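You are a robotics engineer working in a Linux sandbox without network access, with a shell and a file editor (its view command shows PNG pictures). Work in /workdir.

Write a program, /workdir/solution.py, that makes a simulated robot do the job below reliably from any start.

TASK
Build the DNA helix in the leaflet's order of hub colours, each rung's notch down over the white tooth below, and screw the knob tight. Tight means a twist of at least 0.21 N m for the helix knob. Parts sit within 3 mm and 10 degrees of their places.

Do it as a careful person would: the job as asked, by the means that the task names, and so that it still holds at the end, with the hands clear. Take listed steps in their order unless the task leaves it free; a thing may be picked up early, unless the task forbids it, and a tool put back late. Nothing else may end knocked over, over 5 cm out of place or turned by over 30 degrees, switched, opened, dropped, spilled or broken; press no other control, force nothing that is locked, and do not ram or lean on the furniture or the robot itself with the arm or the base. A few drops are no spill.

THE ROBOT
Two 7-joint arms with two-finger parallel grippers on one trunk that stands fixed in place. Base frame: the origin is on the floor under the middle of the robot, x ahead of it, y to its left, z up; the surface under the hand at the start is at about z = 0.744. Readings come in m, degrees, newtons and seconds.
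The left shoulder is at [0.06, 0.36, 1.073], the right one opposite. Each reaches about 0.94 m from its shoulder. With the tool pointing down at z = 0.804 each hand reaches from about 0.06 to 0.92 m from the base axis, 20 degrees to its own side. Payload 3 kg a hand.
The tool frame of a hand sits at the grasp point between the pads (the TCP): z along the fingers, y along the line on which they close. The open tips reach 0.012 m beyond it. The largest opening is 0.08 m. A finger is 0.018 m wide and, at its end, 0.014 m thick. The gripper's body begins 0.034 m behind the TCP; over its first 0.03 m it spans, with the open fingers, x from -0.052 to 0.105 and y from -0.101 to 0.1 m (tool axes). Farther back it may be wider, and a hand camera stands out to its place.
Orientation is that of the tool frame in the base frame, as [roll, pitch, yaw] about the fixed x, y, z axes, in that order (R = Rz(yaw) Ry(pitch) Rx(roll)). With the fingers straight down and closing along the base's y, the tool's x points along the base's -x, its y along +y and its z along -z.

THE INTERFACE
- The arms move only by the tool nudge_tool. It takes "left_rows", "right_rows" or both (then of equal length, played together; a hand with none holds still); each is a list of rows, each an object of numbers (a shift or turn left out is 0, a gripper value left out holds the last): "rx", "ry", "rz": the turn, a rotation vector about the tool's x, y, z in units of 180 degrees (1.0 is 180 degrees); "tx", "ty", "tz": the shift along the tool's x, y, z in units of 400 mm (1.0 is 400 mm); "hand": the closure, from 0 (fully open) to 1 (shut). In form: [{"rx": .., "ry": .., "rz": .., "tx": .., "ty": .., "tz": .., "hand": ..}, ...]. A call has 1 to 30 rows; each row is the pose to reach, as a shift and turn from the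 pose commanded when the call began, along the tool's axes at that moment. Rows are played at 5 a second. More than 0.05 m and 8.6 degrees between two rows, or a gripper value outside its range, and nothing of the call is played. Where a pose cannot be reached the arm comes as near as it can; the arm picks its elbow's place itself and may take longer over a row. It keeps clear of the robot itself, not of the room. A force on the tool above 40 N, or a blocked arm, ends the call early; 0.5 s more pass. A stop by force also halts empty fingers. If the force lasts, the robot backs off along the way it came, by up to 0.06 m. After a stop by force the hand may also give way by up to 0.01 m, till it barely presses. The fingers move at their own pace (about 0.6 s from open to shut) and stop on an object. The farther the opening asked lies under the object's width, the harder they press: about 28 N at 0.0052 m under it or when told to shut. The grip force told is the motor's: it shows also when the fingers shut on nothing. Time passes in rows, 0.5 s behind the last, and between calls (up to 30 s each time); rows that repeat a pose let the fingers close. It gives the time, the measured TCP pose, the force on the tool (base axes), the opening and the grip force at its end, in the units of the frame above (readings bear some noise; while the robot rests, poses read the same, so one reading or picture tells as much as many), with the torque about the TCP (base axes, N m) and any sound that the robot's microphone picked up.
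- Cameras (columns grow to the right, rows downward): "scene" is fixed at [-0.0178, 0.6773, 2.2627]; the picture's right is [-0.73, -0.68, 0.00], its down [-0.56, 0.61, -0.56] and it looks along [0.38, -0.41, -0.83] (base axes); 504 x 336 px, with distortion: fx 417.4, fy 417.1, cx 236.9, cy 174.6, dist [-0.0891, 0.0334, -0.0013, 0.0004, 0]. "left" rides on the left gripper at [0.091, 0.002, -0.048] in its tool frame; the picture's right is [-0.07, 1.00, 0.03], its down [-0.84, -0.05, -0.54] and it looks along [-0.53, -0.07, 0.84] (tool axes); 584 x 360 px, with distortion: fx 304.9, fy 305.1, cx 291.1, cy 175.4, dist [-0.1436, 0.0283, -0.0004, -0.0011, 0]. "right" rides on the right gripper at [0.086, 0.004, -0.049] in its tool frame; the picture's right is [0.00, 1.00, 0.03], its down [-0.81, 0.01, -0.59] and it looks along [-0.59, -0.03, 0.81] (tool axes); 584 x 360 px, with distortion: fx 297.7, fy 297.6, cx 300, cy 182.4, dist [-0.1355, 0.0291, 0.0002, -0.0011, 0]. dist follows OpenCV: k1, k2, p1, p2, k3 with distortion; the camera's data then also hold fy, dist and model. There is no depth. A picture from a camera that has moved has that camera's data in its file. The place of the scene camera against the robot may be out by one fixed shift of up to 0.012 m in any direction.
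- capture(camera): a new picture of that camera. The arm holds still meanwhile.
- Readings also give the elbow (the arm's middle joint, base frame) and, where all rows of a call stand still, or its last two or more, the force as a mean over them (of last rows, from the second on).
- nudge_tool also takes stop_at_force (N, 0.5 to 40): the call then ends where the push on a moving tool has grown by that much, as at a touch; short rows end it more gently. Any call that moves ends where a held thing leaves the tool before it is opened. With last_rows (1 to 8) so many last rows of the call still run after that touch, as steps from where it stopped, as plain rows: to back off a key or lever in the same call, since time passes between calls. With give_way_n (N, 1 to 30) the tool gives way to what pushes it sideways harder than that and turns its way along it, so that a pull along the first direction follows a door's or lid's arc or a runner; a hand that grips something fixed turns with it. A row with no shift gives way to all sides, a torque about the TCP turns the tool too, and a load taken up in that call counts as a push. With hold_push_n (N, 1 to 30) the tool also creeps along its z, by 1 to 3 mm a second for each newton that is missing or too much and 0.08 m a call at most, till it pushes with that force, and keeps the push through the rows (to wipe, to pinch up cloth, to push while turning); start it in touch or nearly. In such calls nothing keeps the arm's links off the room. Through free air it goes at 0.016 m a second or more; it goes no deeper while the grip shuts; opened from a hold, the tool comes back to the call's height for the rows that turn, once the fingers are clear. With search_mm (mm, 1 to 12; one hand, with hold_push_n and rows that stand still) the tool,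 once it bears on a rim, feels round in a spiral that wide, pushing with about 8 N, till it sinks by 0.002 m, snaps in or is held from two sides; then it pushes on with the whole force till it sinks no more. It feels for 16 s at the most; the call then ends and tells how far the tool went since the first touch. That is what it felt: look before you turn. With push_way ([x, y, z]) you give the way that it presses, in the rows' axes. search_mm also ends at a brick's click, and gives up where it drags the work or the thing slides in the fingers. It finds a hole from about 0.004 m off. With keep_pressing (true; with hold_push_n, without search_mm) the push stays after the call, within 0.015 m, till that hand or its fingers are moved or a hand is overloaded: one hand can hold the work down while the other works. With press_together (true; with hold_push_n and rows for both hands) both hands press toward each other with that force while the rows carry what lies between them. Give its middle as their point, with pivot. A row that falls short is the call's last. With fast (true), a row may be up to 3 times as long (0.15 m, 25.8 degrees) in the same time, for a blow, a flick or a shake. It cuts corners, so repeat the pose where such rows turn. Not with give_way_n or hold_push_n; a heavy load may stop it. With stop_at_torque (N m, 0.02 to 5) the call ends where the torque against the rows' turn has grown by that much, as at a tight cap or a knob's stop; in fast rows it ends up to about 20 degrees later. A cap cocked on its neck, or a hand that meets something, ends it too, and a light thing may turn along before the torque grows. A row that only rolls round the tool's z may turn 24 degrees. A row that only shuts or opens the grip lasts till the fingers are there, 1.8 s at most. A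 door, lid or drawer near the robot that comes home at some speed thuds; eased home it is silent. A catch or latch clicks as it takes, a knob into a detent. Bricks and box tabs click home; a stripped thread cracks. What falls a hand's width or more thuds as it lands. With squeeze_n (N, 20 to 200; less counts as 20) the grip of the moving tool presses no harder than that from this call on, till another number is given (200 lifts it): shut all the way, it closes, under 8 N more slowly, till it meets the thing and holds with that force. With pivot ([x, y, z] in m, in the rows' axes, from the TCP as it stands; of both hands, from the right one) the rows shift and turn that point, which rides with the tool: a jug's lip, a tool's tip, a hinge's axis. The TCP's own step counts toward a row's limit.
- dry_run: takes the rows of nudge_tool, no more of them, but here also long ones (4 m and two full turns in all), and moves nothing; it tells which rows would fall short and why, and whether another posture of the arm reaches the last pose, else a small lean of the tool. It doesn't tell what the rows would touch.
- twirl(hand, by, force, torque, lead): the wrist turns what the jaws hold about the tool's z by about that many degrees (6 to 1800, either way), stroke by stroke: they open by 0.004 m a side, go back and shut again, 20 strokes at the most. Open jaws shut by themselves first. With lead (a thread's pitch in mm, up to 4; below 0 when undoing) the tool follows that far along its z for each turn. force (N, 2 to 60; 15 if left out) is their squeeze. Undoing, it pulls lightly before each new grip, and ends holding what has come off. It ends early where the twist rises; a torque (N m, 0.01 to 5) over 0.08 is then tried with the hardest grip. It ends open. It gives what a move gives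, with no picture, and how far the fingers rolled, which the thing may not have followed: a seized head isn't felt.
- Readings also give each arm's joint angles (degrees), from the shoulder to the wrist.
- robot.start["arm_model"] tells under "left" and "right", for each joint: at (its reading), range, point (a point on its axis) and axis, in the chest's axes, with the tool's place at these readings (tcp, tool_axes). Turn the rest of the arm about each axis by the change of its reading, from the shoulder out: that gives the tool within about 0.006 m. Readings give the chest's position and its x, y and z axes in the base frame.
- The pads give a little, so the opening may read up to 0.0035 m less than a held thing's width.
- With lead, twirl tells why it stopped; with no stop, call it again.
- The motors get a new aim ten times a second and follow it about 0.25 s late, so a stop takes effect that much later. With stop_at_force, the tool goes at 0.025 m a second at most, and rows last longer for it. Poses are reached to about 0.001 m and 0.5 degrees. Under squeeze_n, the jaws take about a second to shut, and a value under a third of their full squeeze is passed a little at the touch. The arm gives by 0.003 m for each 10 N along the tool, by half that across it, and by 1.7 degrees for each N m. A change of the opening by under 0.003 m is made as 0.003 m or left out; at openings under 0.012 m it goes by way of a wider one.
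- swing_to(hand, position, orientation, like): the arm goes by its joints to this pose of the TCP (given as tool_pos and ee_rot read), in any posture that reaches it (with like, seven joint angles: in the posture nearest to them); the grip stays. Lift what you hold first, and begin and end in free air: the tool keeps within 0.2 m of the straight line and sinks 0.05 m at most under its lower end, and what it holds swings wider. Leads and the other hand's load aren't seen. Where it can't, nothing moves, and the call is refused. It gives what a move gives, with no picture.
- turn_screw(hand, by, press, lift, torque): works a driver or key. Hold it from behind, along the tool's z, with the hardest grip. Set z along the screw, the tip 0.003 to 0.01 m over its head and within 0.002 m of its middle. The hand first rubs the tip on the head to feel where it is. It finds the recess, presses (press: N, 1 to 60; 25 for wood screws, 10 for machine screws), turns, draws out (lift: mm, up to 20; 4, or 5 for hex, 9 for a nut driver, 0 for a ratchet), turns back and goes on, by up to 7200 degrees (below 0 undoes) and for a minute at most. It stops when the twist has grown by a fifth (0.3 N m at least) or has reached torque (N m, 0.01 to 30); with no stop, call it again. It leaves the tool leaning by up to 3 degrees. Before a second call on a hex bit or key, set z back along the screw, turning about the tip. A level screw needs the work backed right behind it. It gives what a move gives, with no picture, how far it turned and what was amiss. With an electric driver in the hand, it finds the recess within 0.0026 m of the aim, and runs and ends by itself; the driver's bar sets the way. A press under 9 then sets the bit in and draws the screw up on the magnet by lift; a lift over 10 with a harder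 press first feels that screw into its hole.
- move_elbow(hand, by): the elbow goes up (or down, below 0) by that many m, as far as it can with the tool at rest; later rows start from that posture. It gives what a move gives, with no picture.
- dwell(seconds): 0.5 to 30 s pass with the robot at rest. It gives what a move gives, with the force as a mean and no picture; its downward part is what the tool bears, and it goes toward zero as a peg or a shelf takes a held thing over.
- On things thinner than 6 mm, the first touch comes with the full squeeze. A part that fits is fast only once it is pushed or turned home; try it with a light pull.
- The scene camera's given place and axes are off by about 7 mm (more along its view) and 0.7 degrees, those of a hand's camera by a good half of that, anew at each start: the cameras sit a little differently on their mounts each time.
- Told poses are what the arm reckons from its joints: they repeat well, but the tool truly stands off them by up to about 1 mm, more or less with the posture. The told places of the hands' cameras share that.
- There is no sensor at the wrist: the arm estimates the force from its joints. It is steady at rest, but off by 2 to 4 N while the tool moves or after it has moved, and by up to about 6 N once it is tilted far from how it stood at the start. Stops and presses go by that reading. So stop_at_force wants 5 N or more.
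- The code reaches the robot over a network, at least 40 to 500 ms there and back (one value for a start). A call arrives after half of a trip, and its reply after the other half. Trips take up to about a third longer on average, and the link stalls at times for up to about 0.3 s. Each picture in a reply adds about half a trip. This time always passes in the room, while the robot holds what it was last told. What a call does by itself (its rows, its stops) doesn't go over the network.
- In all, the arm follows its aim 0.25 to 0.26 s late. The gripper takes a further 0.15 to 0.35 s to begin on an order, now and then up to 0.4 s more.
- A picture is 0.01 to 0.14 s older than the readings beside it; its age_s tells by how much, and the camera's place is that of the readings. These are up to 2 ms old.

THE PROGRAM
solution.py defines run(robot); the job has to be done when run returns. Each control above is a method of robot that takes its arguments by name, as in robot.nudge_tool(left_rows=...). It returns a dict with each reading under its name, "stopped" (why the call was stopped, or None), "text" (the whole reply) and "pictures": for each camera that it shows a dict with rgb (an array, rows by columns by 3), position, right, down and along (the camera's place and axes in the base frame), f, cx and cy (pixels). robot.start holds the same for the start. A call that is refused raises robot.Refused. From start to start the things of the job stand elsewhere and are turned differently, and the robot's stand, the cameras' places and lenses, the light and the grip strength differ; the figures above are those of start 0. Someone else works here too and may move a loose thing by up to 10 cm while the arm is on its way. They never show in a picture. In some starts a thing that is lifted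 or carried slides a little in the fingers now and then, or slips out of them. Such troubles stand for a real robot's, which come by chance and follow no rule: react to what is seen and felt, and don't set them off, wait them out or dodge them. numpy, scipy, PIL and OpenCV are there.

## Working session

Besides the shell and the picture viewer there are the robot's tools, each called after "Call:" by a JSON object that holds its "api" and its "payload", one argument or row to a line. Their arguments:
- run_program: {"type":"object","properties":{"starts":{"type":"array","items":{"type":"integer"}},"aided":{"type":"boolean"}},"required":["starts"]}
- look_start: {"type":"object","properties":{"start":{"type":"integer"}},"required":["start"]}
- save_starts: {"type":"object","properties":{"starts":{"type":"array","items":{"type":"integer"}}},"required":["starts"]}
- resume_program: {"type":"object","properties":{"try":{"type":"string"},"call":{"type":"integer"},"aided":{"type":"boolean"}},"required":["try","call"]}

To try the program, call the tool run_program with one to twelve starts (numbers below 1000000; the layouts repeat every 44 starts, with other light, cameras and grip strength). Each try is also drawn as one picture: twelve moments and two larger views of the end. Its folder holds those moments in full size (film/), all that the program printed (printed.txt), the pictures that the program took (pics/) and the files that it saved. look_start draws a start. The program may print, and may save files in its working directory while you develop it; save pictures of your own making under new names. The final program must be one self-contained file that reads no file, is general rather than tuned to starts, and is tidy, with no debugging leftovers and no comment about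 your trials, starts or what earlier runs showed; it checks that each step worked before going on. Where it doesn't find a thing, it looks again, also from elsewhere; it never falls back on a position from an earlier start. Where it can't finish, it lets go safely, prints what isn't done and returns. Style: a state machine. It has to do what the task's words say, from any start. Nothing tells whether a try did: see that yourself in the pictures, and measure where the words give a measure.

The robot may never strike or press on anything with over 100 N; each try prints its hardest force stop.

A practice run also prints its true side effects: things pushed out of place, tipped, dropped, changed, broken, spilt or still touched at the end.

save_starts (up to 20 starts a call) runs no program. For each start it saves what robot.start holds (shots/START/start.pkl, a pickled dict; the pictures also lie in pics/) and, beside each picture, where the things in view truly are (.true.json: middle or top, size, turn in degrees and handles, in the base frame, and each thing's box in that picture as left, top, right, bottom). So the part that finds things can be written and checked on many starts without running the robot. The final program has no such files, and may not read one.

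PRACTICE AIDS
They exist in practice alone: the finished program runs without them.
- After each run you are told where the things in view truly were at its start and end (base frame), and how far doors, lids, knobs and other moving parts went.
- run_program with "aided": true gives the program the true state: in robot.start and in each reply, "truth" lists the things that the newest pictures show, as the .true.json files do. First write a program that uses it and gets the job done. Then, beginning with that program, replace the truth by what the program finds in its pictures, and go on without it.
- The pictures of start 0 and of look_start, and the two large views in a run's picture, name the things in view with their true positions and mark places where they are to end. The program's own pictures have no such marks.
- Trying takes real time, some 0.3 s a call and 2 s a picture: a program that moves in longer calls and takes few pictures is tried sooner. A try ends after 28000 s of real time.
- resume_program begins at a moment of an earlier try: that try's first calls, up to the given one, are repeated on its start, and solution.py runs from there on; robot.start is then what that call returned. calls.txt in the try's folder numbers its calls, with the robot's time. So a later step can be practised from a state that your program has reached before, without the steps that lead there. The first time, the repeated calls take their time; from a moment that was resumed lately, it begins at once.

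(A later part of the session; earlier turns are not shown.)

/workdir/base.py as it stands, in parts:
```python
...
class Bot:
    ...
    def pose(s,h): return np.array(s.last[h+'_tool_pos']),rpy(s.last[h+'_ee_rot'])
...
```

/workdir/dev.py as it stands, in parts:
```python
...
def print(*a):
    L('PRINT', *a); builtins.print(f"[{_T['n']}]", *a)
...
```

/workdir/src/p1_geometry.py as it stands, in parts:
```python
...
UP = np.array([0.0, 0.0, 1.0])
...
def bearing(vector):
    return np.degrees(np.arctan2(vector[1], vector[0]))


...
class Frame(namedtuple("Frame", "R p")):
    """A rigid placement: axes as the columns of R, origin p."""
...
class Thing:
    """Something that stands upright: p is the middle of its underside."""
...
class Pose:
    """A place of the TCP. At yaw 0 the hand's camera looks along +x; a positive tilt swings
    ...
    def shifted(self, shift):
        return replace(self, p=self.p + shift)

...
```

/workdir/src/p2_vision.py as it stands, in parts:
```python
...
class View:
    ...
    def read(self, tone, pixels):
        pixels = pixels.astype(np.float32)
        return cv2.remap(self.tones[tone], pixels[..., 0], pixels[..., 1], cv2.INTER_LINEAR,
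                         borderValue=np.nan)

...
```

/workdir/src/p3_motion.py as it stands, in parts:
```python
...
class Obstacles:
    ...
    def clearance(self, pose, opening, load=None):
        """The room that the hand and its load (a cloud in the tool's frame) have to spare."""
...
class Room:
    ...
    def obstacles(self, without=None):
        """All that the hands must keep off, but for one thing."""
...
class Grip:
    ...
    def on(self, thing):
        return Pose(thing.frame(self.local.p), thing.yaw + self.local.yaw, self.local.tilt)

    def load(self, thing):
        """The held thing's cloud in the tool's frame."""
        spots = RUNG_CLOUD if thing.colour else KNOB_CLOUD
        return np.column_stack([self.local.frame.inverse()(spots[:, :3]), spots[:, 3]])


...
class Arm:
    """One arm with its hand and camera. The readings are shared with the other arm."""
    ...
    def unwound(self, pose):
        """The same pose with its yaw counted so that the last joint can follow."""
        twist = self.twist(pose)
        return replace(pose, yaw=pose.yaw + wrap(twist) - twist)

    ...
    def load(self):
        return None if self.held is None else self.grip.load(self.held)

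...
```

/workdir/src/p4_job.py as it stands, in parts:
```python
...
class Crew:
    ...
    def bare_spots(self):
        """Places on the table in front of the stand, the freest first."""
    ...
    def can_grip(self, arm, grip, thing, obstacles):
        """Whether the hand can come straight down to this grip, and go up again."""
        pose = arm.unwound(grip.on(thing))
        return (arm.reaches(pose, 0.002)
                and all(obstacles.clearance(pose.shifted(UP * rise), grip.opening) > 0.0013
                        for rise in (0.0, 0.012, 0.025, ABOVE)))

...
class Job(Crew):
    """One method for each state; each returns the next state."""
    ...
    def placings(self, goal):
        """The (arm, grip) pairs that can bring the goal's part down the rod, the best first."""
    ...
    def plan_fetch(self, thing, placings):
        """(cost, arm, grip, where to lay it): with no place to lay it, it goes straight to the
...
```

```bash
cd /workdir && cat src/p2_vision.py
```

```text
# ---------------------------------------------------------------------------- shapes
# A part is convex. Its tone names what marks it out in a picture; without one it only hides.
Part = namedtuple("Part", "points tone")


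def drum(radius, low, high, tone=None):
    ring = heading(np.arange(0.0, 360.0, 6.0)) * radius
    return Part(np.vstack([ring + UP * low, ring + UP * high]), tone)


def block(xs, ys, zs, tone=None):
    return Part(np.array(list(product(xs, ys, zs)), float), tone)


@lru_cache
def rung_parts(colour):
    across, heights = (-BAR_HALF, BAR_HALF), (BAR_LOW, BAR_HIGH)
    parts = [drum(HUB_RADIUS, 0.0, HUB_HEIGHT, colour),
             drum(HUB_RADIUS, HUB_HEIGHT, HUB_HEIGHT, "any"),
             drum(HOLE_RADIUS, HUB_HEIGHT, HUB_HEIGHT, "dark"),
             block((-BAR_END, -0.014), across, heights, colour),
             block((0.014, BAR_END), across, heights, PARTNER[colour])]
    parts += [block((side * BAR_END, side * RUNG_HALF), (-CAP_HALF, CAP_HALF), (0.001, 0.014))
              for side in (-1, 1)]
    tooth = drum(0.003, HUB_HEIGHT, HUB_HEIGHT + TOOTH_HEIGHT).points
    parts.append(Part(tooth + heading(NOTCH + TWIST) * TOOTH_ORBIT, None))
    parts.append(block((-0.004, 0.004), (-HUB_RADIUS, -0.012), (0.0, HUB_HEIGHT)))
    return parts


BASE_PARTS = [drum(BASE_RADIUS, 0.0, BASE_HEIGHT, "black")]
ROD_PARTS = [drum(ROD_RADIUS, COLLAR_TOP, ROD_TOP, "any")]
STAND_PARTS = BASE_PARTS + ROD_PARTS + [drum(HUB_RADIUS, COLLAR_TOP, COLLAR_TOP, "any")]
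KNOB_PARTS = [drum(KNOB_RADIUS - 0.0014, KNOB_STEM, KNOB_HEIGHT - 0.001, "black")]
TRAY_PARTS = [block((-TRAY_HALF[0], TRAY_HALF[0]), (-TRAY_HALF[1], TRAY_HALF[1]),
                    (0.0, TRAY_RIM), "tan")]


def finger_parts(opening, margin):
    """The two fingers in the tool's frame."""
    inner = opening / 2 - margin
    tips = block((-0.009 - margin, 0.009 + margin), (inner, inner + 0.014 + 2 * margin),
                 (0.012 + margin,)).points
    roots = block((-0.012 - margin, 0.012 + margin), (inner, inner + 0.03 + 2 * margin),
                  (-0.04,)).points
    return [Part(np.vstack([tips, roots]) * (1, side, 1), None) for side in (-1, 1)]


def moved(parts, frame):
    """The parts as mere screens, put in this frame."""
    return [Part(frame(part.points), None) for part in parts]


# ---------------------------------------------------------------------------- pictures
def told_frame(picture):
    axes = np.array([picture["right"], picture["down"], picture["along"]], float).T
    return Frame(Rotation.from_matrix(axes).as_matrix(), np.array(picture["position"], float))


def colour_cast(picture):
    """Most of a wide view is grey table, so its commonest tint is the camera's own."""
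    rgb = picture["rgb"].reshape(-1, 3) + 1.0
    return np.median(rgb / rgb.mean(axis=1, keepdims=True), axis=0)


class View:
    """A picture with the place of its camera. What the screens hide reads as NaN."""

    def __init__(self, picture, frame, cast, screens=()):
        self.frame = frame
        self.focal = np.array([picture["f"], picture.get("fy", picture["f"])])
        self.centre = np.array([picture["cx"], picture["cy"]])
        self.dist = np.array(picture.get("dist", np.zeros(5)), float)
        self.rgb = (picture["rgb"] / cast).astype(np.float32)
        self.blind = np.zeros(self.rgb.shape[:2], np.uint8)
        for screen in screens:
            hull = cv2.convexHull(np.round(self.project(screen.points)).astype(np.int32))
            cv2.fillConvexPoly(self.blind, hull, 1)

    def project(self, points, frame=None):
        local = (frame or self.frame).inverse()(points)
        depth = np.maximum(local[..., 2], 0.01)
        x, y = local[..., 0] / depth, local[..., 1] / depth
        k1, k2, p1, p2, k3 = self.dist
        r2 = np.minimum(x * x + y * y, 3.0)
        gain = 1 + r2 * (k1 + r2 * (k2 + r2 * k3))
        bent = np.stack([x * (gain + 2 * p1 * y) + p2 * (r2 + 2 * x * x),
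                         y * (gain + 2 * p2 * x) + p1 * (r2 + 2 * y * y)], axis=-1)
        return np.clip(bent * self.focal + self.centre, -1e4, 1e4)

    def on_level(self, pixel, z):
        """The point at height z that this pixel shows."""
        bent = ((np.asarray(pixel, float) - self.centre) / self.focal).reshape(1, 1, 2)
        flat = cv2.undistortPoints(bent, np.eye(3), self.dist).ravel()
        ray = self.frame.R @ np.append(flat, 1.0)
        return self.frame.p + ray * (z - self.frame.p[2]) / ray[2]

    @cached_property
    def tones(self):
        """For each tone a picture that rises by about 1 from the background to the thing."""
        smooth = cv2.GaussianBlur(self.rgb, (0, 0), 0.6)
        smooth[self.blind > 0] = np.nan
        total = smooth.sum(axis=2) + 15.0
        red, green, blue = np.moveaxis(smooth, 2, 0) / total
        chroma = (red - green) / np.sqrt(2) + 1j * (red + green - 2 * blue) / np.sqrt(6)
        tones = {"dark": -2.0 * np.log(total), "vivid": np.abs(chroma) / 0.25}
        for colour, hue in HUE.items():
            tint = chroma * np.exp(-1j * np.radians(hue))
            tones[colour] = np.clip(tint.real - 1.2 * np.abs(tint.imag), 0.0, None) / 0.22
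        tan = (chroma * np.exp(-1j * np.radians(TRAY_HUE))).real
        tones["tan"] = np.clip(tan, 0.0, 0.07) / 0.05
        tones["black"] = tones["dark"] - 0.4 * tones["tan"]
        tones["any"] = np.dstack([tones["dark"], 4 * chroma.real, 4 * chroma.imag])
        return {name: layer.astype(np.float32) for name, layer in tones.items()}

    def read(self, tone, pixels):
        pixels = pixels.astype(np.float32)
        return cv2.remap(self.tones[tone], pixels[..., 0], pixels[..., 1], cv2.INTER_LINEAR,
                         borderValue=np.nan)

    def sample(self, tone, points):
        return self.read(tone, self.project(points))

    def shows(self, point):
        return bool(np.isfinite(self.sample("dark", np.reshape(point, (1, 1, 3)))))


def level_grid(middle, half_x, half_y, step):
    """Points of a level patch, rows along x and columns along y."""
    xs, ys = np.meshgrid(np.arange(-half_x, half_x, step), np.arange(-half_y, half_y, step),
                         indexing="ij")
    return middle + np.stack([xs, ys, np.zeros_like(xs)], axis=-1)


def peaks(score, floor, apart):
    """Indices of the local maxima above the floor, best first."""
    crest = cv2.dilate(score, np.ones((apart, apart), np.uint8))
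    found = np.argwhere((score >= crest) & (score > floor))
    return sorted(map(tuple, found), key=lambda index: -score[index])


# ---------------------------------------------------------------------------- outline fitting
Fit = namedtuple("Fit", "frame support seen")


def outline(view, frame, parts, screens):
    """Yields tone, points (in the thing's frame) and outward picture normals along the parts'
    outlines, without the stretches that another part or a screen covers. A flat part is a
    marking on top: it covers nothing, and the outlined parts do not cover it."""
    solids = [frame(part.points) for part in parts] + [screen.points for screen in screens]
    marking = [np.ptp(part.points[:, 2]) == 0 for part in parts] + [False] * len(screens)
    plain = [part.tone is None for part in parts] + [True] * len(screens)
    flats = [view.project(points) for points in solids]
    rings = [cv2.convexHull(flat.astype(np.float32), returnPoints=False)[:, 0] for flat in flats]
    walls = []
    for flat, ring in zip(flats, rings):
        sides = np.roll(flat[ring], -1, axis=0) - flat[ring]
        lengths = np.linalg.norm(sides, axis=1) + 1e-9
        walls.append((flat[ring], sides[:, ::-1] * (1, -1) / lengths[:, None], lengths))
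    for index, part in enumerate(parts):
        if part.tone is None:
            continue
        _, normals, lengths = walls[index]
        ends = np.cumsum(lengths)
        marks = np.linspace(0.0, ends[-1], int(np.clip(ends[-1] / 2, 8, 400)), endpoint=False)
        side = np.searchsorted(ends, marks, side="right")
        corners = part.points[rings[index]]
        left = ((ends[side] - marks) / lengths[side])[:, None]
        points = corners[side] * left + np.roll(corners, -1, axis=0)[side] * (1 - left)
        pixels = view.project(frame(points))
        free = np.ones(len(points), bool)
        for other, (starts, outward, _) in enumerate(walls):
            if plain[other] or not (other == index or marking[other] or marking[index]):
                free &= np.max(pixels @ outward.T - np.sum(starts * outward, axis=1), axis=1) > 1.0
        if free.any():
            yield part.tone, points[free], normals[side][free]


def edges(view, tone, pixels, normals, reach):
    """Where the tone falls off along each normal: the offset in pixels, whether there is such
    an edge, and whether the place shows in the picture at all."""
    steps = np.arange(-reach - 1.5, reach + 1.6, 0.5)
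    profile = view.read(tone, pixels[:, None] + steps[:, None] * normals[:, None])
    fall = profile[:, :-4] - profile[:, 4:]
    if tone == "any":
        fall = np.linalg.norm(fall, axis=2)
    visible = np.isfinite(fall).all(axis=1)
    fall = np.nan_to_num(fall)
    steps = steps[2:-2]
    crest = (fall[:, 1:-1] >= fall[:, :-2]) & (fall[:, 1:-1] > fall[:, 2:])
    merit = crest * fall[:, 1:-1] * np.exp(-0.5 * (steps[1:-1] / reach) ** 2)
    best = np.argmax(merit, axis=1)
    before, peak, after = (fall[np.arange(len(fall)), best + shift] for shift in range(3))
    bend = np.maximum(2 * peak - before - after, 1e-6)
    offset = steps[best + 1] + 0.25 * np.clip((after - before) / bend, -1, 1)
    return offset, visible & (merit.max(axis=1) > 0.12), visible


def nudged(frame, change):
    """The frame after a small shift (m) and turn (degrees) along its own x, y, z."""
    return frame @ placed(change[:3], change[5], change[4], change[3])


def fit_outline(views, parts, frame, spread, screens=(), reaches=(5, 3, 2, 1.5, 1.5)):
    """Moves the frame till the parts' outlines lie on the edges in the views. The spread says
    how far it may be off along and about its x, y and z. Support is the share of the outline
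    in view that found its edge."""
    spread = np.asarray(spread, float)
    change = np.zeros(6)
    support = seen = 0
    for reach in reaches:
        now = nudged(frame, change * spread)
        probes = [nudged(frame, (change + 0.01 * axis) * spread) for axis in np.eye(6)]
        slopes, offsets, seen = [np.zeros((0, 6))], [np.zeros(0)], 0
        for view in views:
            for tone, points, normals in outline(view, now, parts, screens):
                pixels = view.project(now(points))
                offset, found, visible = edges(view, tone, pixels, normals, reach)
                slope = [np.sum((view.project(probe(points)) - pixels) * normals, axis=1) / 0.01
                         for probe in probes]
                slopes.append(np.transpose(slope)[found])
                offsets.append(offset[found])
                seen += int(visible.sum())
        slopes, offsets = np.vstack(slopes), np.concatenate(offsets)
        step = np.zeros(6)
        for width in (reach, reach / 2, reach / 3, reach / 3):
            weights = 0.5 / (1 + ((offsets - slopes @ step) / width) ** 2) ** 2
            weighted = slopes.T * weights
            step = np.linalg.solve(weighted @ slopes + np.eye(6), weighted @ offsets - change)
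        change += step
        support = np.sum(np.abs(offsets - slopes @ step) < 1.0) / max(seen, 1)
    return Fit(nudged(frame, change * spread), support, seen)


def fit_rung(view, colour, frame, spread, screens=()):
    """The bars pin a rung down except along their length, so several places are tried."""
    fits = [fit_outline([view], rung_parts(colour), frame @ placed((slide, 0.0, 0.0)), spread,
                        screens) for slide in (0.0, 0.005, -0.005)]
    return max(fits, key=lambda fit: fit.support)


def flat_spread(shift, turn):
    return (shift, shift, 0.0, 0.0, 0.0, turn)


def upright(frame, colour=""):
    return Thing(frame.p, bearing(frame.R[:, 0]), colour)


# ---------------------------------------------------------------------------- finding things
def find_rungs(view, middle, half_x, half_y, ground):
    """The rungs that lie flat within this patch; ground(p) is the floor's point under p."""
    step = 0.002
    grid = level_grid(middle + UP * 0.011, half_x, half_y, step)
    pixels = view.project(grid)
    disc = cv2.getStructuringElement(cv2.MORPH_ELLIPSE, (15, 15)).astype(np.float32)
    yaws = np.arange(0.0, 360.0, 4.0)
    spokes = heading(yaws)[:, None] * np.linspace(0.021, 0.044, 8)[:, None]

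    def paint(colour, where):
        return np.clip((np.nan_to_num(view.read(colour, where)) - 0.4) / 0.2, 0, 1)

    hints = []
    for colour in HUE:
        filled = cv2.filter2D(paint(colour, pixels), -1, disc / disc.sum())
        for index in peaks(cv2.GaussianBlur(filled, (0, 0), 1.0), 0.55, 9):
            own = paint(colour, view.project(grid[index] - spokes)).mean(axis=1)
            other = paint(PARTNER[colour], view.project(grid[index] + spokes)).mean(axis=1)
            bars = gaussian_filter1d(np.sqrt(own * other), 1.5, mode="wrap")
            if bars.max() > 0.35:
                hints.append((bars.max() + filled[index], colour,
                              placed(ground(grid[index]), yaws[np.argmax(bars)])))
    rungs = []
    for _, colour, frame in sorted(hints, key=lambda hint: -hint[0]):
        fit = fit_rung(view, colour, frame @ placed((0.003, 0.0, 0.0)), flat_spread(0.005, 8.0))
        if fit.support > 0.5 and all(gap(rung.p, fit.frame.p) > 0.025 for rung in rungs):
            rungs.append(upright(fit.frame, colour))
    return rungs


def find_discs(views, middle, half_x, half_y, parts):
    """Places of a black round thing standing at the middle's height, the likeliest first."""
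    radius, top = parts[0].points[:, 0].max(), parts[0].points[:, 2].max()
    step = min(radius / 10, 0.003)
    grid = level_grid(middle + UP * 0.8 * top, half_x + 2 * radius, half_y + 2 * radius, step)
    around = heading(np.arange(0.0, 360.0, 15.0))

    def shifted(layer, shift):
        matrix = np.float32([[1, 0, -shift[1] / step], [0, 1, -shift[0] / step]])
        return cv2.warpAffine(layer, matrix, layer.shape[::-1], borderValue=np.nan)

    total, seen = np.zeros(grid.shape[:2]), np.zeros(grid.shape[:2])
    for view in views:
        black, vivid = view.sample("black", grid), view.sample("vivid", grid)
        for way in around:
            inside, outside = way * (0.95 * radius - 0.005), way * (1.03 * radius + 0.005)
            rim = np.tanh(2.0 * (shifted(black, inside) - shifted(black, outside)))
            rim -= shifted(vivid, inside) > 0.5
            total += np.nan_to_num(rim)
            seen += np.isfinite(rim)
    score = cv2.GaussianBlur(total / np.maximum(seen, len(around)), (0, 0), 1.0)
    found = []
    for index in peaks(score, 0.22, int(2 * radius / step))[:20]:
        fit = fit_outline(views, parts, placed(grid[index] - UP * 0.8 * top),
                          flat_spread(0.005, 0.0))
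        if fit.support > 0.3:
            found.append((fit.support * score[index], fit.frame.p))
    return [place for _, place in sorted(found, key=lambda item: -item[0])]


def find_trays(views, middle, half_x, half_y):
    """The trays on the table at the middle's height."""
    step = 0.004
    length, width = (2 * half / step for half in TRAY_HALF)
    hints = []
    for yaw in np.arange(0.0, 180.0, 4.0):
        reach = np.hypot(half_x, half_y)
        grid = placed(middle + UP * TRAY_RIM, yaw)(level_grid(np.zeros(3), reach, reach, step))
        layers = np.sign([view.sample("tan", grid) - 0.45 for view in views])
        tan = np.nansum(layers, axis=0) / np.maximum(np.isfinite(layers).sum(axis=0), 1)
        inner, edge, outer = (cv2.boxFilter(tan, -1, (round(width + grow), round(length + grow)),
                                            normalize=False) for grow in (-8, 0, 8))
        score = (2 * edge - inner - outer) / (16 * (length + width))
        hints += [(score[index], placed(grid[index] - UP * TRAY_RIM, yaw))
                  for index in peaks(score, 0.45, 25)]
    trays = []
    for _, frame in sorted(hints, key=lambda hint: -hint[0]):
        if len(trays) < 2 and all(gap(tray.p, frame.p) > 0.2 for tray in trays):
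            trays.append(upright(fit_outline(views, TRAY_PARTS, frame,
                                             flat_spread(0.01, 3.0)).frame))
    return trays


def find_tooth(views, foot):
    """The yaw of the bare stand, from the white tooth on its collar; None if none shows."""
    yaws = np.arange(0.0, 360.0)
    orbits = TOOTH_ORBIT + np.linspace(-0.002, 0.002, 5)[:, None, None]
    scores = []
    for view in views:
        frame = fit_outline([view], STAND_PARTS, placed(foot), (0.002, 0.002, 0.001, 0, 0, 0)).frame
        ring = frame(heading(yaws + NOTCH) * orbits + UP * (COLLAR_TOP + TOOTH_HEIGHT / 2))
        light = np.exp(-view.sample("dark", ring) / 2).mean(axis=0)
        sight = unit((frame.p - view.frame.p) * (1, 1, 0))
        spokes = ring[2] - frame.p
        light[(spokes @ sight > 0) & (np.abs(np.cross(spokes, sight)[:, 2]) < 0.0065)] = np.nan
        scores.append(light / np.nanmedian(light) - 1)
    score = np.nansum(scores, axis=0) / np.maximum(np.isfinite(scores).sum(axis=0), 1)
    best = np.argmax(gaussian_filter1d(score, 5.0, mode="wrap"))
    if not score[best] > 0.4:
        return None
    around = np.arange(-30, 31)
    weights = np.clip(score[(best + around) % 360] / score[best] - 0.3, 0.0, 0.4)
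    return wrap(yaws[best] + np.average(around, weights=weights))


def rod_offset(view, foot, low):
    """The level direction across the line of sight, and how far the rod (above the height low)
    stands off the foot in that direction; None for that if its two edges do not show."""
    across = unit(np.cross(UP, foot - view.frame.p))
    step = 0.0002
    shifts = np.arange(-0.012, 0.012, step)
    heights = np.linspace(max(low, ROD_TOP - 0.08), ROD_TOP - 0.003, 50)
    points = foot + shifts[:, None] * across + heights[:, None, None] * UP
    pixel = gap(foot, view.frame.p) / view.focal[0]
    edge = np.linalg.norm(view.sample("any", points + across * pixel / 2)
                          - view.sample("any", points - across * pixel / 2), axis=2)
    rows = np.isfinite(edge).all(axis=1)
    if rows.sum() < 8:
        return across, None
    profile = np.tanh(edge[rows] / 0.3).mean(axis=0)
    radius = round(ROD_RADIUS / step)
    beyond = np.maximum(np.roll(profile, radius + 12), np.roll(profile, -radius - 12))
    score = np.sqrt(np.roll(profile, radius) * np.roll(profile, -radius)) - beyond / 2
    score[np.abs(shifts) > 0.005] = 0.0
    return across, shifts[np.argmax(score)] if score.max() > 0.08 else None


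def fit_mount(views, sightings):
    """From rungs seen in several views of one camera: how the camera truly sits against the
    place that the views assume, and the typical miss in pixels (infinite if few were seen)."""
    hubs, rows = [], []
    for view, rungs in zip(views, sightings):
        for rung in rungs:
            same = [number for number, hub in enumerate(hubs)
                    if hub.colour == rung.colour and gap(hub.p, rung.p) < 0.03]
            if not same:
                hubs.append(rung)
            rows.append((view, same[0] if same else len(hubs) - 1,
                         view.project(rung.p + UP * HUB_HEIGHT)))
    if len(rows) < len(hubs) + 8:
        return placed(np.zeros(3)), np.inf
    spread = np.array([0.004] * 3 + [0.5] * 3)

    def misses(guess):
        fix = nudged(placed(np.zeros(3)), guess[:6] * spread)
        tops = [hub.p + np.append(0.01 * shift, HUB_HEIGHT)
                for hub, shift in zip(hubs, guess[6:].reshape(-1, 2))]
        return np.concatenate([view.project(tops[number], view.frame @ fix) - pixel
                               for view, number, pixel in rows])

    guess = np.zeros(6 + 2 * len(hubs))
    for loss in ("soft_l1", "cauchy"):
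        guess = least_squares(lambda guess: np.append(misses(guess) / 0.5, guess[:6]),
                              guess, loss=loss).x
    return nudged(placed(np.zeros(3)), guess[:6] * spread), np.median(np.abs(misses(guess)))


# ---------------------------------------------------------------------------- the leaflet
def find_header(view, stand):
    """The frame of the leaflet's top line: a long dark ridge, level, somewhere behind the
    stand. Its x points away from the reader. None if no such line shows."""
    step = 0.002
    middle = stand + (0.32, 0.0, HEADER_HEIGHT)
    grid = level_grid(middle, 0.3, 0.5, step)
    above, on, below = (cv2.blur(view.sample("dark", grid + UP * rise), (3, 1))
                        for rise in (0.007, 0.0, -0.007))
    ridge = np.clip(np.nan_to_num(on - np.maximum(above, below)), -0.1, 0.5)
    centre = (ridge.shape[1] / 2, ridge.shape[0] / 2)
    best = (0.12, None)
    for yaw in np.arange(-35.0, 35.0, 0.5):
        level = cv2.warpAffine(ridge, cv2.getRotationMatrix2D(centre, -yaw, 1.0), ridge.shape[::-1])
        score = cv2.blur(level, (int(0.8 * SHEET_WIDTH / step), 3))
        index = np.unravel_index(np.argmax(score), score.shape)
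        if score[index] > best[0]:
            best = (score[index], placed(middle, yaw) @ placed(grid[index] - middle))
    return best[1]


# Bold capitals in hundredths of an em: the advance, then strokes as x, y, x, y, ...
GLYPHS = {
    "B": (72, (14, 6, 14, 66, 50, 66, 58, 53, 48, 38, 14, 38, 50, 37, 60, 21, 50, 6, 14, 6)),
    "D": (72, (14, 6, 14, 66, 45, 66, 58, 53, 60, 36, 58, 19, 45, 6, 14, 6)),
    "E": (67, (56, 66, 14, 66, 14, 6, 57, 6), (14, 37, 53, 37)),
    "G": (78, (63, 54, 52, 66, 28, 66, 13, 50, 13, 22, 28, 6, 50, 6, 65, 14, 65, 32, 46, 32)),
    "L": (61, (14, 66, 14, 6, 53, 6)),
    "N": (72, (14, 6, 14, 66, 58, 6, 58, 66)),
    "O": (78, (28, 6, 12, 22, 12, 50, 28, 66, 50, 66, 66, 50, 66, 22, 50, 6, 28, 6)),
    "R": (72, (14, 6, 14, 66, 50, 66, 59, 52, 48, 37, 14, 37), (42, 35, 61, 6)),
    "U": (72, (14, 66, 14, 20, 26, 6, 46, 6, 58, 20, 58, 66)),
    "W": (94, (9, 66, 25, 6, 47, 66, 69, 6, 85, 66)),
    "Y": (67, (11, 66, 33, 32, 56, 66), (33, 32, 33, 6)),
}
SPACE = 28


@lru_cache
def word_picture(word):
    """The word between two spaces at 16 pixels an em, blurred, and its advance in pixels."""
    advance = SPACE + sum(GLYPHS[letter][0] for letter in word)
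    ink = np.zeros((100, advance + SPACE), np.uint8)
    pen = SPACE
    for letter in word:
        width, *strokes = GLYPHS[letter]
        lines = [np.reshape(stroke, (-1, 2)) + (pen, 14) for stroke in strokes]
        cv2.polylines(ink, [line.astype(np.int32) for line in lines], False, 255, 13)
        pen += width
    small = cv2.resize(ink[::-1].astype(np.float32), None, fx=0.16, fy=0.16,
                       interpolation=cv2.INTER_AREA)
    small = cv2.GaussianBlur(small, (0, 0), 1.8)
    return small - small.mean(axis=1, keepdims=True), round(advance * 0.16)


def best_wording(strip, counts):
    """The order of these colour words that fits the end of the strip best: (score, order,
    the column where the last word ends)."""
    level = gaussian_filter1d(strip, 40.0, axis=1)
    matches = {}
    for colour in counts:
        picture, advance = word_picture(colour.upper())
        match = cv2.matchTemplate(strip - level, picture, cv2.TM_CCOEFF_NORMED).max(axis=0)
        matches[colour] = np.pad(match * advance, (0, picture.shape[1] - 1))

    @lru_cache(maxsize=None)
    def tail(left):
        """For each column, the score of the words left if they begin there, and the first."""
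        if not left:
            ink = cv2.blur(strip[6:-6].mean(axis=0)[None] - strip.min(axis=0), (25, 1))[0]
            return -150.0 * np.roll(ink, -17) / max(np.percentile(ink, 75), 0.05), None
        options = []
        for colour in sorted(set(left)):
            index = left.index(colour)
            rest = tail(left[:index] + left[index + 1:])[0]
            advance = word_picture(colour.upper())[1]
            rest = np.pad(maximum_filter1d(rest, 3)[advance:], (0, advance), constant_values=-1e4)
            options.append(matches[colour] + rest)
        return np.max(options, axis=0), np.array(sorted(set(left)))[np.argmax(options, axis=0)]

    left = sorted(counts.elements())
    score = tail(tuple(left))[0]
    column, order = int(np.argmax(score)), []
    while left:
        order.append(str(tail(tuple(left))[1][column]))
        left.remove(order[-1])
        column += word_picture(order[-1].upper())[1] - 1
        column += int(np.argmax(tail(tuple(left))[0][column:column + 3]))
    return score.max(), tuple(order), column


def read_header(view, header, counts):
    """The colours that the top line lists, and the frame at the sheet's middle on that line.
    None if the words match badly or are partly hidden."""
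    readings = []
    for scale in np.arange(0.955, 1.05, 0.015):
        step = scale * LETTER_SIZE / 16
        along, down = np.meshgrid(np.arange(0.3, -0.3, -step), np.arange(-9.5, 10) * step)
        points = np.stack([np.zeros_like(along), along, -down], axis=-1)
        dark = view.sample("dark", (header @ placed(np.zeros(3), 0.0, SHEET_LEAN))(points))
        score, order, end = best_wording(np.nan_to_num(dark - dark.min(axis=0)), counts)
        length = sum(word_picture(colour.upper())[1] for colour in order)
        whole = np.isfinite(dark[:, max(end - length, 0):end + 40]).all()
        readings.append((score / length, order, along[0, end], whole))
    match, order, end, whole = max(readings)
    if match < 0.6 or not whole:
        return None
    return order, header @ placed((0.0, end + HEADER_END, 0.0))
```

```bash
cd /workdir && cat dev.py && cat vt.py && cat tmp/t12.py && ls runs/011_start0 | head -40 && grep -v '^call\|^ *nudge\|capture' runs/011_start0/log.txt | cut -c1-200 | tail -60
```

```text
# ======================= development logging only (never part of the final file)
import pickle, time, traceback, inspect, builtins
np.set_printoptions(precision=4, suppress=True, linewidth=200)
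_log = open('log.txt', 'w'); _T = {'truth': [], 'n': 0, 'job': None, 'clock': 0, 'state': ''}
def L(*a):
    _log.write(f"[{_T['n']} {_T['clock']:.0f}s] " + ' '.join(str(x) for x in a) + '\n'); _log.flush()
def print(*a):
    L('PRINT', *a); builtins.print(f"[{_T['n']}]", *a)
def near_truth(p, name='helix rung'):
    T = [t for t in _T['truth'] if t['name'] == name]
    return min(T, key=lambda t: np.linalg.norm(np.array(t['centre']) - p - UP * .009)) if T else None
def brief(t): return None if t is None else f"{t['centre']} yaw {t['yaw']} tilt {t['tilt']} z {t['foot_top_z']}"
class Spy:
    def __init__(s, r): s.r = r; s.start = r.start; s.Refused = r.Refused
    def __getattr__(s, name):
        def f(**k):
            rep = getattr(s.r, name)(**k); _T['n'] += 1
            if rep.get('truth'):
                old = {(t['name'], tuple(t['centre'])) for t in _T['truth']}
                _T['truth'] = rep['truth']
            _T['clock'] = rep.get('clock', _T['clock'])
            if name == 'capture': L('  capture', k['camera'])
            else:
                h = k.get('hand') or ('left' if 'left_rows' in k else 'right')
                o = {a: b for a, b in k.items() if not a.endswith('rows')}
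                L('   ', name[:5], h[0], len(k.get(h + '_rows', [])), o, rep[h + '_tool_pos'], rep[h + '_ee_rot'], 'F', rep[h + '_wrist_force'], 'T', rep[h + '_torque'], 'op', rep[h + '_opening'], ('STOP ' + rep['stopped']) if rep['stopped'] else '')
                extra = [l for l in rep['text'].split('\n') if l and not l.startswith(('left_', 'right_', 'clock', 'chest', 'truth'))]
                if extra and (name != 'nudge_tool' or rep['stopped'] or any(w in rep['text'] for w in ('sound', 'short', 'heard', 'sank'))): L('     TEXT', ' | '.join(extra)[:500])
            return rep
        return f
def spy_on(owner, name, after):
    real = owner[name] if isinstance(owner, dict) else getattr(owner, name)
    def f(*a, **k):
        r = real(*a, **k)
        try: after(r, *a, **k)
        except Exception: L('logfail', name, traceback.format_exc(limit=2))
        return r
    if isinstance(owner, dict): owner[name] = f
    else: setattr(owner, name, f)
def _state(name):
    real = getattr(Job, name)
    def f(self):
        _T['job'] = self; _T['state'] = name; L('STATE', name, 'level', len(self.room.stack))
        keep = {k: v for k, v in self.__dict__.items() if k not in ('arms', 'placer')}
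        try: pickle.dump(_plain(self), open(f"st_{_T['n']:04d}_{name}.pkl", 'wb'))
        except Exception: L('nopickle', traceback.format_exc(limit=1))
        return real(self)
    setattr(Job, name, f)
def _enc(v):
    if isinstance(v, Arm): return ('Arm', v.side)
    if isinstance(v, Frame): return ('Frame', v.R, v.p)
    if isinstance(v, Pose): return ('Pose', v.p, v.yaw, v.tilt, v.roll)
    if isinstance(v, Thing): return ('Thing', {k: _enc(x) for k, x in v.__dict__.items()})
    if isinstance(v, Grip): return ('Grip', {k: _enc(x) for k, x in v.__dict__.items()})
    if isinstance(v, Room): return ('Room', {k: _enc(x) for k, x in v.__dict__.items()})
    if isinstance(v, list): return [_enc(x) for x in v]
    return v
def _plain(job):
    return {'job': {k: _enc(v) for k, v in job.__dict__.items() if k != 'arms'},
            'arms': [{k: _enc(v) for k, v in a.__dict__.items() if k not in ('robot', 'readings')} for a in job.arms],
            'readings': {k: v for k, v in job.arms[0].readings.items() if k.startswith(('left_', 'right_', 'chest'))}, 'truth': _T['truth']}
for _s in State:
    if hasattr(Job, _s.name.lower()): _state(_s.name.lower())
G = globals()
def _stock(r, job, shots):
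    R = job.room
    L('stock', r, len(R.rungs), 'rungs', len(R.trays), 'trays; stand', R.stand and R.stand.p, 'knob', R.knob and R.knob.p, 'true', brief(near_truth(np.zeros(3), 'helix knob')))
spy_on(Job, 'take_stock', _stock)
spy_on(Job, 'feel_table', lambda r, job, arm: L('table', arm.side, round(r, 4), brief(near_truth(np.zeros(3), 'helix stand'))))
spy_on(G, 'fit_mount', lambda r, v, s: L('mount', r[0].p, r[1], [len(x) for x in s]))
spy_on(G, 'read_header', lambda r, *a: L('header', r and (''.join(c[0] for c in r[0]), r[1].p)))
spy_on(G, 'find_tooth', lambda r, v, foot: L('tooth', r, len(v), foot, brief(near_truth(foot, 'helix stand'))))
spy_on(G, 'rod_offset', lambda r, *a: L('rod', r[0], r[1] if r[1] is None else round(r[1] * 1000, 2)))
spy_on(Job, 'look_closely', lambda r, job, t: L('close', r.colour, r.p, round(r.yaw, 1), 'true', brief(near_truth(r.p, 'helix rung' if r.colour else 'helix knob'))))
spy_on(Job, 'pick_up', lambda r, job, arm, g, t: L('pick', r, arm.side, 'w', g.width, 'tilt', g.local.tilt, 'op', g.opening, 'cost', round(g.cost, 2), 'true', brief(near_truth(t.p + UP * .05, 'helix rung' if t.colour else 'helix knob'))))
def _fit(r, view, colour, frame, spread, screens=()):
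    who = inspect.stack()[2].function
    if who != 'find_rungs':
        d = frame.inverse() @ r.frame
        L('fit', who, colour, 'd', (d.p * 1000).round(1), Rotation.from_matrix(d.R).as_rotvec(degrees=True).round(1), 'sup', round(r.support, 2), r.seen, '| at', r.frame.p, round(bearing(r.frame.R[:, 0]), 1), 'true', brief(near_truth(r.frame.p)))
spy_on(G, 'fit_rung', _fit)
spy_on(Job, 'sight_held', lambda r, *a: L('miss', (r[1] * 1000).round(2)))
_run = run
def run(robot):
    t0 = time.process_time()
    try: _run(Spy(robot))
    except Exception: L(traceback.format_exc()); builtins.print(traceback.format_exc()[-900:])
    L('END cpu', round(time.process_time() - t0)); builtins.print('calls', _T['n'], 'clock', _T['clock'])
# offline helpers for the vision part
import pickle,glob,json,time,sys
import os
for _f in sorted(glob.glob('/workdir/src/p[1-4]_*.py')): exec(compile(open(_f).read(),_f,'exec'))
def snaps(run,tag='*'):
    out=[]
    for f in sorted(glob.glob(f'/workdir/runs/{run}/snap_*_{tag}.pkl')):
        d=pickle.load(open(f,'rb')); d['name']=os.path.basename(f)[5:-4]
        c=np.array(d['pic']['position']); r=d['read']
        d['hand']=min(('left','right'),key=lambda h:np.linalg.norm(c-r[h+'_tool_pos']))
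        e=r[d['hand']+'_ee_rot']; d['tool']=placed(r[d['hand']+'_tool_pos'],e[2],e[1],e[0]); d['opening']=r[d['hand']+'_opening']
        out.append(d)
    return out
def truth(s):
    things={}
    for f in glob.glob(f'/workdir/shots/{s}/pics/*.true.json'):
        for t in json.load(open(f))['things']: things[(t['name'],tuple(t['centre']))]=t
    return list(things.values())
def mkview(d,cast,fix=None):
    fr=told_frame(d['pic'])
    if fix is not None: fr=fr@fix
    return View(d['pic'],fr,cast,moved(finger_parts(d['opening'],0.006),d['tool']))
def draw(view,items,scale=2,box=None,g=0.7):
    im=(255*np.clip(view.rgb/255.,0,1)**g).astype(np.uint8)[...,::-1].copy()
    im[view.blind>0]//=2
    im=cv2.resize(im,None,fx=scale,fy=scale,interpolation=cv2.INTER_CUBIC)
    for fr,parts,scr in items:
        for tone,pts,nrm in outline(view,fr,parts,scr):
            for u in view.project(fr(pts)):
                cv2.circle(im,(int(round((u[0]+.5)*scale-.5)),int(round((u[1]+.5)*scale-.5))),0 if scale<3 else 1,(255,0,255),-1)
    if box is not None: im=im[int(box[1]*scale):int(box[3]*scale),int(box[0]*scale):int(box[2]*scale)]
    return im[::-1,::-1]
def tile(ims,cols,out):
    H=max(i.shape[0] for i in ims); W=max(i.shape[1] for i in ims)
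    ims=[cv2.copyMakeBorder(np.ascontiguousarray(i),0,H-i.shape[0],0,W-i.shape[1],0) for i in ims]
    while len(ims)%cols: ims.append(np.zeros_like(ims[0]))
    cv2.imwrite(out,np.vstack([np.hstack(ims[i:i+cols]) for i in range(0,len(ims),cols)]))
np.set_printoptions(precision=4,suppress=True,linewidth=160)
exec(open('/workdir/vt.py').read())
class FakeArm(Arm):
    def __init__(s,side): s.side=side; s.sign=1 if side=='left' else -1; s.shoulder=np.array([.06,.36*s.sign,1.073])
def room_of(s):
    T=truth(s); r=Room(); st=[t for t in T if t['name']=='helix stand'][0]; r.table=st['foot_top_z'][0]
    th=lambda t,c='':Thing(np.array([*t['centre'][:2],t['foot_top_z'][0]]),t['yaw'] or 0,c)
    r.stand=th(st); r.rungs=[th(t,'red') for t in T if t['name']=='helix rung']; r.trays=[th(t) for t in T if 'tray' in t['name']]
    k=[t for t in T if t['name']=='helix knob']; r.knob=th(k[0]) if k else None
    lf=[t for t in T if t['name']=='helix leaflet']
    r.sheet=placed([*lf[0]['centre'][:2],r.table],lf[0]['yaw']+90)@placed((0.041,0,HEADER_HEIGHT)) if lf else placed(r.stand.p+(.33,0,HEADER_HEIGHT))
    return r
arms=[FakeArm('left'),FakeArm('right')]
if __name__=='__main__':
  stat=Counter(); t0=time.time()
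  for s in list(range(46))+[88,89,132,1000,1001]:
    r=room_of(s); ob=r.obstacles(); notes=[]
    for th in r.rungs+([r.knob] if r.knob else []):
        best=None; near=(-9,)
        if not th.colour: r.rungs=[]; ob=r.obstacles()
        for g in sorted(carrying_grips(bool(th.colour)),key=lambda g:g.cost):
            for a in arms:
                p=a.unwound(g.on(th))
                if not a.reaches(p,-0.02): continue
                c=min(ob.clearance(p.shifted(UP*h),g.opening) for h in (0,0.01,0.025))
                near=max(near,(min(a.spare_reach(p)-.003,c-.0015),round(a.spare_reach(p),4),round(c,4),g.cost))
                if a.reaches(p,0.003) and c>0.0015: best=(g,a,c); break
            if best: break
        kind='none' if not best else 'knob' if not th.colour else {0.0114:'bar',0.031:'hub',0.008:'cap'}[best[0].width]
        stat[kind]+=1
        if not best or best[0].cost>1.5: notes.append((kind,th.colour or 'knob',(best[0].local.tilt,round(best[0].cost,1)) if best else [float(x) for x in near[1:]]))
    if notes: print(s,notes)
  print(stat,time.time()-t0)
calls.txt
film
film.png
log.txt
pics
printed.txt
solution.py
st_0002_survey.pkl
st_0014_calibrate.pkl
st_0082_survey.pkl
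st_0094_read.pkl
st_0101_survey.pkl
st_0113_measure_stand.pkl
st_0132_fetch.pkl
st_0148_align.pkl
st_0162_thread.pkl
st_0169_check_rung.pkl
st_0173_fetch.pkl
st_0176_give_up.pkl
st_0176_recover.pkl
[132 181s] tooth -179.56358065084214 6 [ 0.7198 -0.0107  0.7438] [0.72, -0.011, 0.839] yaw 179.0 tilt 0 z [0.744, 0.935]
[132 181s] STATE fetch level 0
[133 184s]     nudge l 12 {} [0.6881, 0.3428, 0.8718] [179.8, -7.9, 177.6] F [0.4, -1.6, -0.9] T [0.16, 0.06, -0.14] op 0.08 
[134 185s]     nudge l 1 {} [0.6882, 0.3431, 0.8721] [179.8, -7.9, 177.6] F [0.3, -1.4, -1.0] T [0.1, 0.06, -0.16] op 0.08 
[135 185s] close red [0.6785 0.335  0.7478] 64.9 true [0.679, 0.334, 0.757] yaw 64.0 tilt 0 z [0.748, 0.767]
[136 189s]     nudge r 15 {} [0.328, -0.4492, 1.0735] [179.9, 0.1, -180.0] F [-0.2, 0.4, -0.5] T [0.0, 0.0, 0.13] op 0.0798 
[137 191s]     nudge l 1 {} [0.6879, 0.3439, 0.8721] [179.8, -7.9, 177.6] F [0.2, -1.3, -1.2] T [0.08, -0.02, 0.01] op 0.026 
[138 191s]     nudge l 1 {} [0.6879, 0.3439, 0.8722] [179.8, -7.9, 177.6] F [0.2, -1.6, -1.0] T [0.11, -0.01, 0.0] op 0.026 
[139 195s]     nudge l 17 {} [0.6935, 0.3671, 0.8126] [-179.9, 27.1, 64.6] F [-0.8, 0.5, -1.0] T [-0.03, -0.01, 0.07] op 0.026 
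[140 196s]     nudge l 2 {} [0.6936, 0.367, 0.8127] [-180.0, 27.1, 64.7] F [-1.0, 0.4, -1.2] T [-0.03, -0.02, 0.06] op 0.026 
[141 197s]     nudge l 2 {} [0.6936, 0.3668, 0.8137] [-179.9, 27.1, 64.7] F [-0.8, 0.0, -1.5] T [-0.09, 0.04, 0.03] op 0.026 
[142 198s]     nudge l 1 {} [0.6936, 0.3668, 0.8136] [-179.9, 27.1, 64.7] F [-0.8, 0.1, -1.6] T [-0.1, 0.04, 0.02] op 0.026 
[143 198s] fit pick_up red d [-0.9 -0.3  0. ] [ 0.   0.  -0.1] sup 0.81 107 | at [0.6785 0.3341 0.7478] 64.8 true [0.679, 0.334, 0.757] yaw 64.0 tilt 0 z [0.748, 0.767]
[144 199s]     nudge l 2 {} [0.6935, 0.3668, 0.79] [-180.0, 26.6, 65.1] F [-0.3, -0.4, -1.5] T [-0.05, -0.08, -0.2] op 0.026 
[145 202s]     nudge l 10 {'stop_at_force': 8.0} [0.6939, 0.3674, 0.7639] [179.9, 26.6, 65.1] F [0.5, -0.5, -0.2] T [0.11, 0.16, -0.1] op 0.026 
[146 203s]     nudge l 1 {} [0.6938, 0.3673, 0.7639] [179.9, 26.6, 65.0] F [0.4, -0.6, -0.1] T [0.1, 0.14, -0.1] op 0.0114 
[147 204s]     nudge l 1 {} [0.6938, 0.3673, 0.7639] [179.9, 26.6, 65.0] F [0.3, -0.7, -0.1] T [0.11, 0.15, -0.1] op 0.0114 
[148 206s]     nudge l 6 {} [0.6934, 0.3673, 0.8142] [179.9, 26.6, 65.0] F [1.0, -1.8, -3.2] T [0.03, 0.0, -0.29] op 0.0114 
[148 206s] pick True left w 0.0114 tilt 27.0 op 0.026 cost 0.0 true [0.678, 0.334, 0.807] yaw 65.0 tilt 0 z [0.798, 0.817]
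[148 206s] STATE align level 0
[149 210s]     nudge l 19 {} [0.6835, -0.0118, 0.9777] [179.7, 26.9, -180.0] F [1.2, -0.5, -0.8] T [0.01, 0.0, 0.1] op 0.0114 
[150 212s]     nudge l 4 {} [0.684, -0.0115, 0.9573] [179.7, 26.9, 179.9] F [0.4, -0.5, -1.0] T [0.03, -0.08, -0.06] op 0.0114 
[151 213s]     nudge l 2 {} [0.6841, -0.0115, 0.9575] [179.7, 26.9, 179.9] F [0.3, -0.4, -1.1] T [0.02, -0.09, -0.07] op 0.0114 
[152 214s]     nudge l 2 {} [0.6838, -0.0117, 0.9589] [-179.9, 27.2, -179.4] F [0.1, -0.3, -1.2] T [0.06, -0.05, -0.03] op 0.0114 
[153 217s]     nudge r 14 {} [0.7148, -0.2027, 1.0607] [-179.9, 31.9, -89.6] F [-2.3, -2.2, -0.3] T [0.34, -0.29, -0.02] op 0.0798 
[154 218s]     nudge r 1 {} [0.7146, -0.203, 1.0607] [-179.9, 31.9, -89.7] F [-2.3, -2.3, -0.4] T [0.34, -0.29, -0.01] op 0.0798 
[155 218s] rod [-0.9997  0.0248  0.    ] 0.0
[156 219s]     nudge l 1 {} [0.6838, -0.0115, 0.9588] [-179.9, 27.2, -179.4] F [-0.4, 0.0, -0.1] T [-0.03, -0.1, -0.11] op 0.0114 
[157 219s] rod [ 0.0064  1.     -0.    ] 0.4
[157 219s] fit sight_held red d [-1.4 -0.   0.1] [0.  0.7 0. ] sup 0.87 75 | at [ 0.7208 -0.0112  0.9431] -179.4 true [0.72, -0.012, 0.952] yaw -180.0 tilt 1 z [0.942, 0.962]
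[157 219s] miss [ 0.98 -0.87  0.  ]
[158 221s]     nudge l 7 {} [0.6829, -0.0107, 0.959] [-179.9, 27.2, -179.4] F [0.0, -0.9, -0.8] T [0.09, -0.1, -0.07] op 0.0114 
[159 222s]     nudge r 1 {} [0.7147, -0.2029, 1.0606] [-179.9, 31.9, -89.7] F [-2.3, -2.3, -0.3] T [0.33, -0.28, -0.01] op 0.0798 
[160 222s] rod [-0.9997  0.0248  0.    ] 0.0
[161 223s]     nudge l 1 {} [0.6829, -0.0107, 0.9591] [-179.9, 27.2, -179.4] F [0.1, -1.0, -0.9] T [0.11, -0.1, -0.06] op 0.0114 
[162 223s] rod [ 0.0113  0.9999 -0.    ] 0.4
[162 223s] fit sight_held red d [ 0.6 -0.   0.5] [ 0.  -0.9 -0. ] sup 0.84 74 | at [ 0.7193 -0.0104  0.9438] -179.4 true [0.719, -0.011, 0.953] yaw -180.0 tilt 1 z [0.942, 0.963]
[162 223s] miss [-0.5  -0.04  0.  ]
[162 223s] STATE thread level 0
[163 227s]     nudge l 15 {'stop_at_force': 6.0} [0.6826, -0.0106, 0.9426] [-179.9, 27.2, -179.4] F [1.2, 0.1, -0.8] T [-0.04, 0.07, -0.18] op 0.0114 
[164 233s]     nudge l 30 {'stop_at_force': 8.0} [0.6836, -0.0106, 0.7932] [-179.9, 27.2, -179.4] F [-0.5, -0.7, -0.7] T [-0.11, -0.04, -0.12] op 0.0114 
[165 234s]     nudge l 1 {'stop_at_force': 8.0} [0.6836, -0.0103, 0.7938] [-179.9, 27.2, -179.4] F [-0.3, -0.7, -0.8] T [-0.1, -0.02, -0.15] op 0.0114 
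[166 237s]     nudge l 10 {'stop_at_force': 6.0} [0.6838, -0.0106, 0.7855] [-179.9, 27.2, -179.4] F [0.5, -0.9, -1.4] T [0.01, -0.01, 0.02] op 0.0114 
[167 238s]     nudge l 1 {} [0.6838, -0.0106, 0.7856] [-179.9, 27.2, -179.4] F [0.4, -0.8, -1.3] T [0.01, -0.01, 0.02] op 0.0264 
[168 239s]     nudge l 1 {} [0.6838, -0.0106, 0.7855] [-179.9, 27.2, -179.4] F [0.3, -0.9, -1.3] T [0.02, -0.03, 0.03] op 0.0264 
[169 241s]     nudge l 8 {} [0.6491, -0.0107, 0.8521] [-179.9, 27.2, -179.4] F [0.6, 0.7, -0.3] T [-0.14, 0.07, 0.0] op 0.0264 
[169 241s] STATE check_rung level 0
[170 242s]     nudge l 1 {} [0.6492, -0.0106, 0.852] [-179.9, 27.2, -179.4] F [0.7, 0.7, -0.4] T [-0.14, 0.08, 0.0] op 0.08 
[171 243s]     nudge l 1 {} [0.6492, -0.0106, 0.852] [-179.9, 27.2, -179.4] F [0.7, 0.8, -0.4] T [-0.15, 0.07, 0.0] op 0.08 
[172 244s]     nudge l 1 {} [0.6492, -0.0106, 0.852] [-179.9, 27.2, -179.4] F [0.7, 0.8, -0.2] T [-0.15, 0.08, 0.0] op 0.08 
[173 244s] fit check_rung red d [ 0.  -0.7 -0.4] [ 0.  -0.2  0.6] sup 0.97 67 | at [ 0.7197 -0.01    0.7694] -178.9 true [0.72, -0.011, 0.779] yaw -180.0 tilt 0 z [0.77, 0.789]
[173 244s] STATE fetch level 1
[174 247s]     nudge l 10 {} [0.7908, 0.1582, 0.873] [179.8, -7.8, 164.0] F [-0.1, -0.3, -2.1] T [-0.16, -0.05, -0.06] op 0.08 
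[175 248s]     nudge l 1 {} [0.7907, 0.1578, 0.8735] [179.9, -7.7, 164.0] F [-0.1, -0.6, -1.9] T [-0.07, -0.07, -0.15] op 0.08 
[176 248s] close blue [0.7805 0.149  0.7478] 84.2 true [0.78, 0.148, 0.757] yaw 84.0 tilt 0 z [0.748, 0.767]
[176 248s] PRINT FETCH: the blue cannot be gripped
[176 248s] STATE recover level 1
[176 248s] STATE give_up level 1
[176 248s] PRINT Not done
[176 248s] END cpu 24
```

```bash
cd /workdir && cat > off.py <<'EOF'
# offline: rebuild a Job from a pickled state
exec(open('/workdir/vt.py').read())
def _dec(v, arms=None):
    if isinstance(v, list): return [_dec(x, arms) for x in v]
    if isinstance(v, tuple) and v and isinstance(v[0], str):
        k = v[0]
        if k == 'Arm': return arms[v[1] == 'right']
        if k == 'Frame': return Frame(v[1], v[2])
        if k == 'Pose': return Pose(*v[1:])
        if k in ('Thing', 'Grip', 'Room'): return globals()[k](**{a: _dec(b, arms) for a, b in v[1].items()})
    return v
def load_job(path):
    d = pickle.load(open(path, 'rb'))
    job = Job.__new__(Job); arms = [Arm.__new__(Arm), Arm.__new__(Arm)]
    for a, s in zip(arms, d['arms']):
        a.__dict__.update({k: _dec(v, arms) for k, v in s.items()}); a.readings = d['readings']
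    job.__dict__.update({k: _dec(v, arms) for k, v in d['job'].items()}); job.arms = arms; job.truth = d['truth']
    return job
EOF
cat > tmp/t13.py <<'EOF'
exec(open('/workdir/off.py').read())
job=load_job('runs/011_start0/st_0173_fetch.pkl'); room=job.room
goal=job.goal(); pl=job.placings(goal); print([(a.side,g.local.yaw) for a,g in pl])
print([s.round(3) for s in job.bare_spots()[:6]])
for th in room.rungs:
    if th.colour!='blue': continue
    ob,em=room.obstacles(),room.obstacles(without=th)
    print(th.p,th.yaw,job.plan_fetch(th,pl))
    placer,last=pl[0]
    for spot in job.bare_spots()[:2]:
        t=Thing(spot,bearing(spot-placer.shoulder)-last.local.yaw,'blue'); pose=placer.unwound(last.on(t))
        print(job.can_grip(placer,last,t,em), em.clearance(pose,last.opening,last.load(t)), [em.clearance(pose.shifted(UP*r),last.opening) for r in (0,.012,.025)])
EOF
python tmp/t13.py
```

```text
[('right', 180.0)]
[array([ 0.55 , -0.005,  0.744]), array([ 0.548, -0.055,  0.744]), array([ 0.52 , -0.004,  0.744]), array([ 0.518, -0.054,  0.744]), array([ 0.49 , -0.003,  0.744]), array([ 0.488, -0.053,  0.744])]
[0.7798 0.1495 0.7478] 83.60742947030735 None
True 0.00450696513089666 [np.float64(0.00450696513089666), np.float64(0.01650696513089667), np.float64(0.02500000000000001)]
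True 0.00450696513089666 [np.float64(0.00450696513089666), np.float64(0.01650696513089667), np.float64(0.02500000000000001)]
[ 0.7973 -0.2132  0.7478] -71.76729760275614 None
True 0.00450696513089666 [np.float64(0.00450696513089666), np.float64(0.01650696513089667), np.float64(0.02500000000000001)]
True 0.00450696513089666 [np.float64(0.00450696513089666), np.float64(0.01650696513089667), np.float64(0.02500000000000001)]
```

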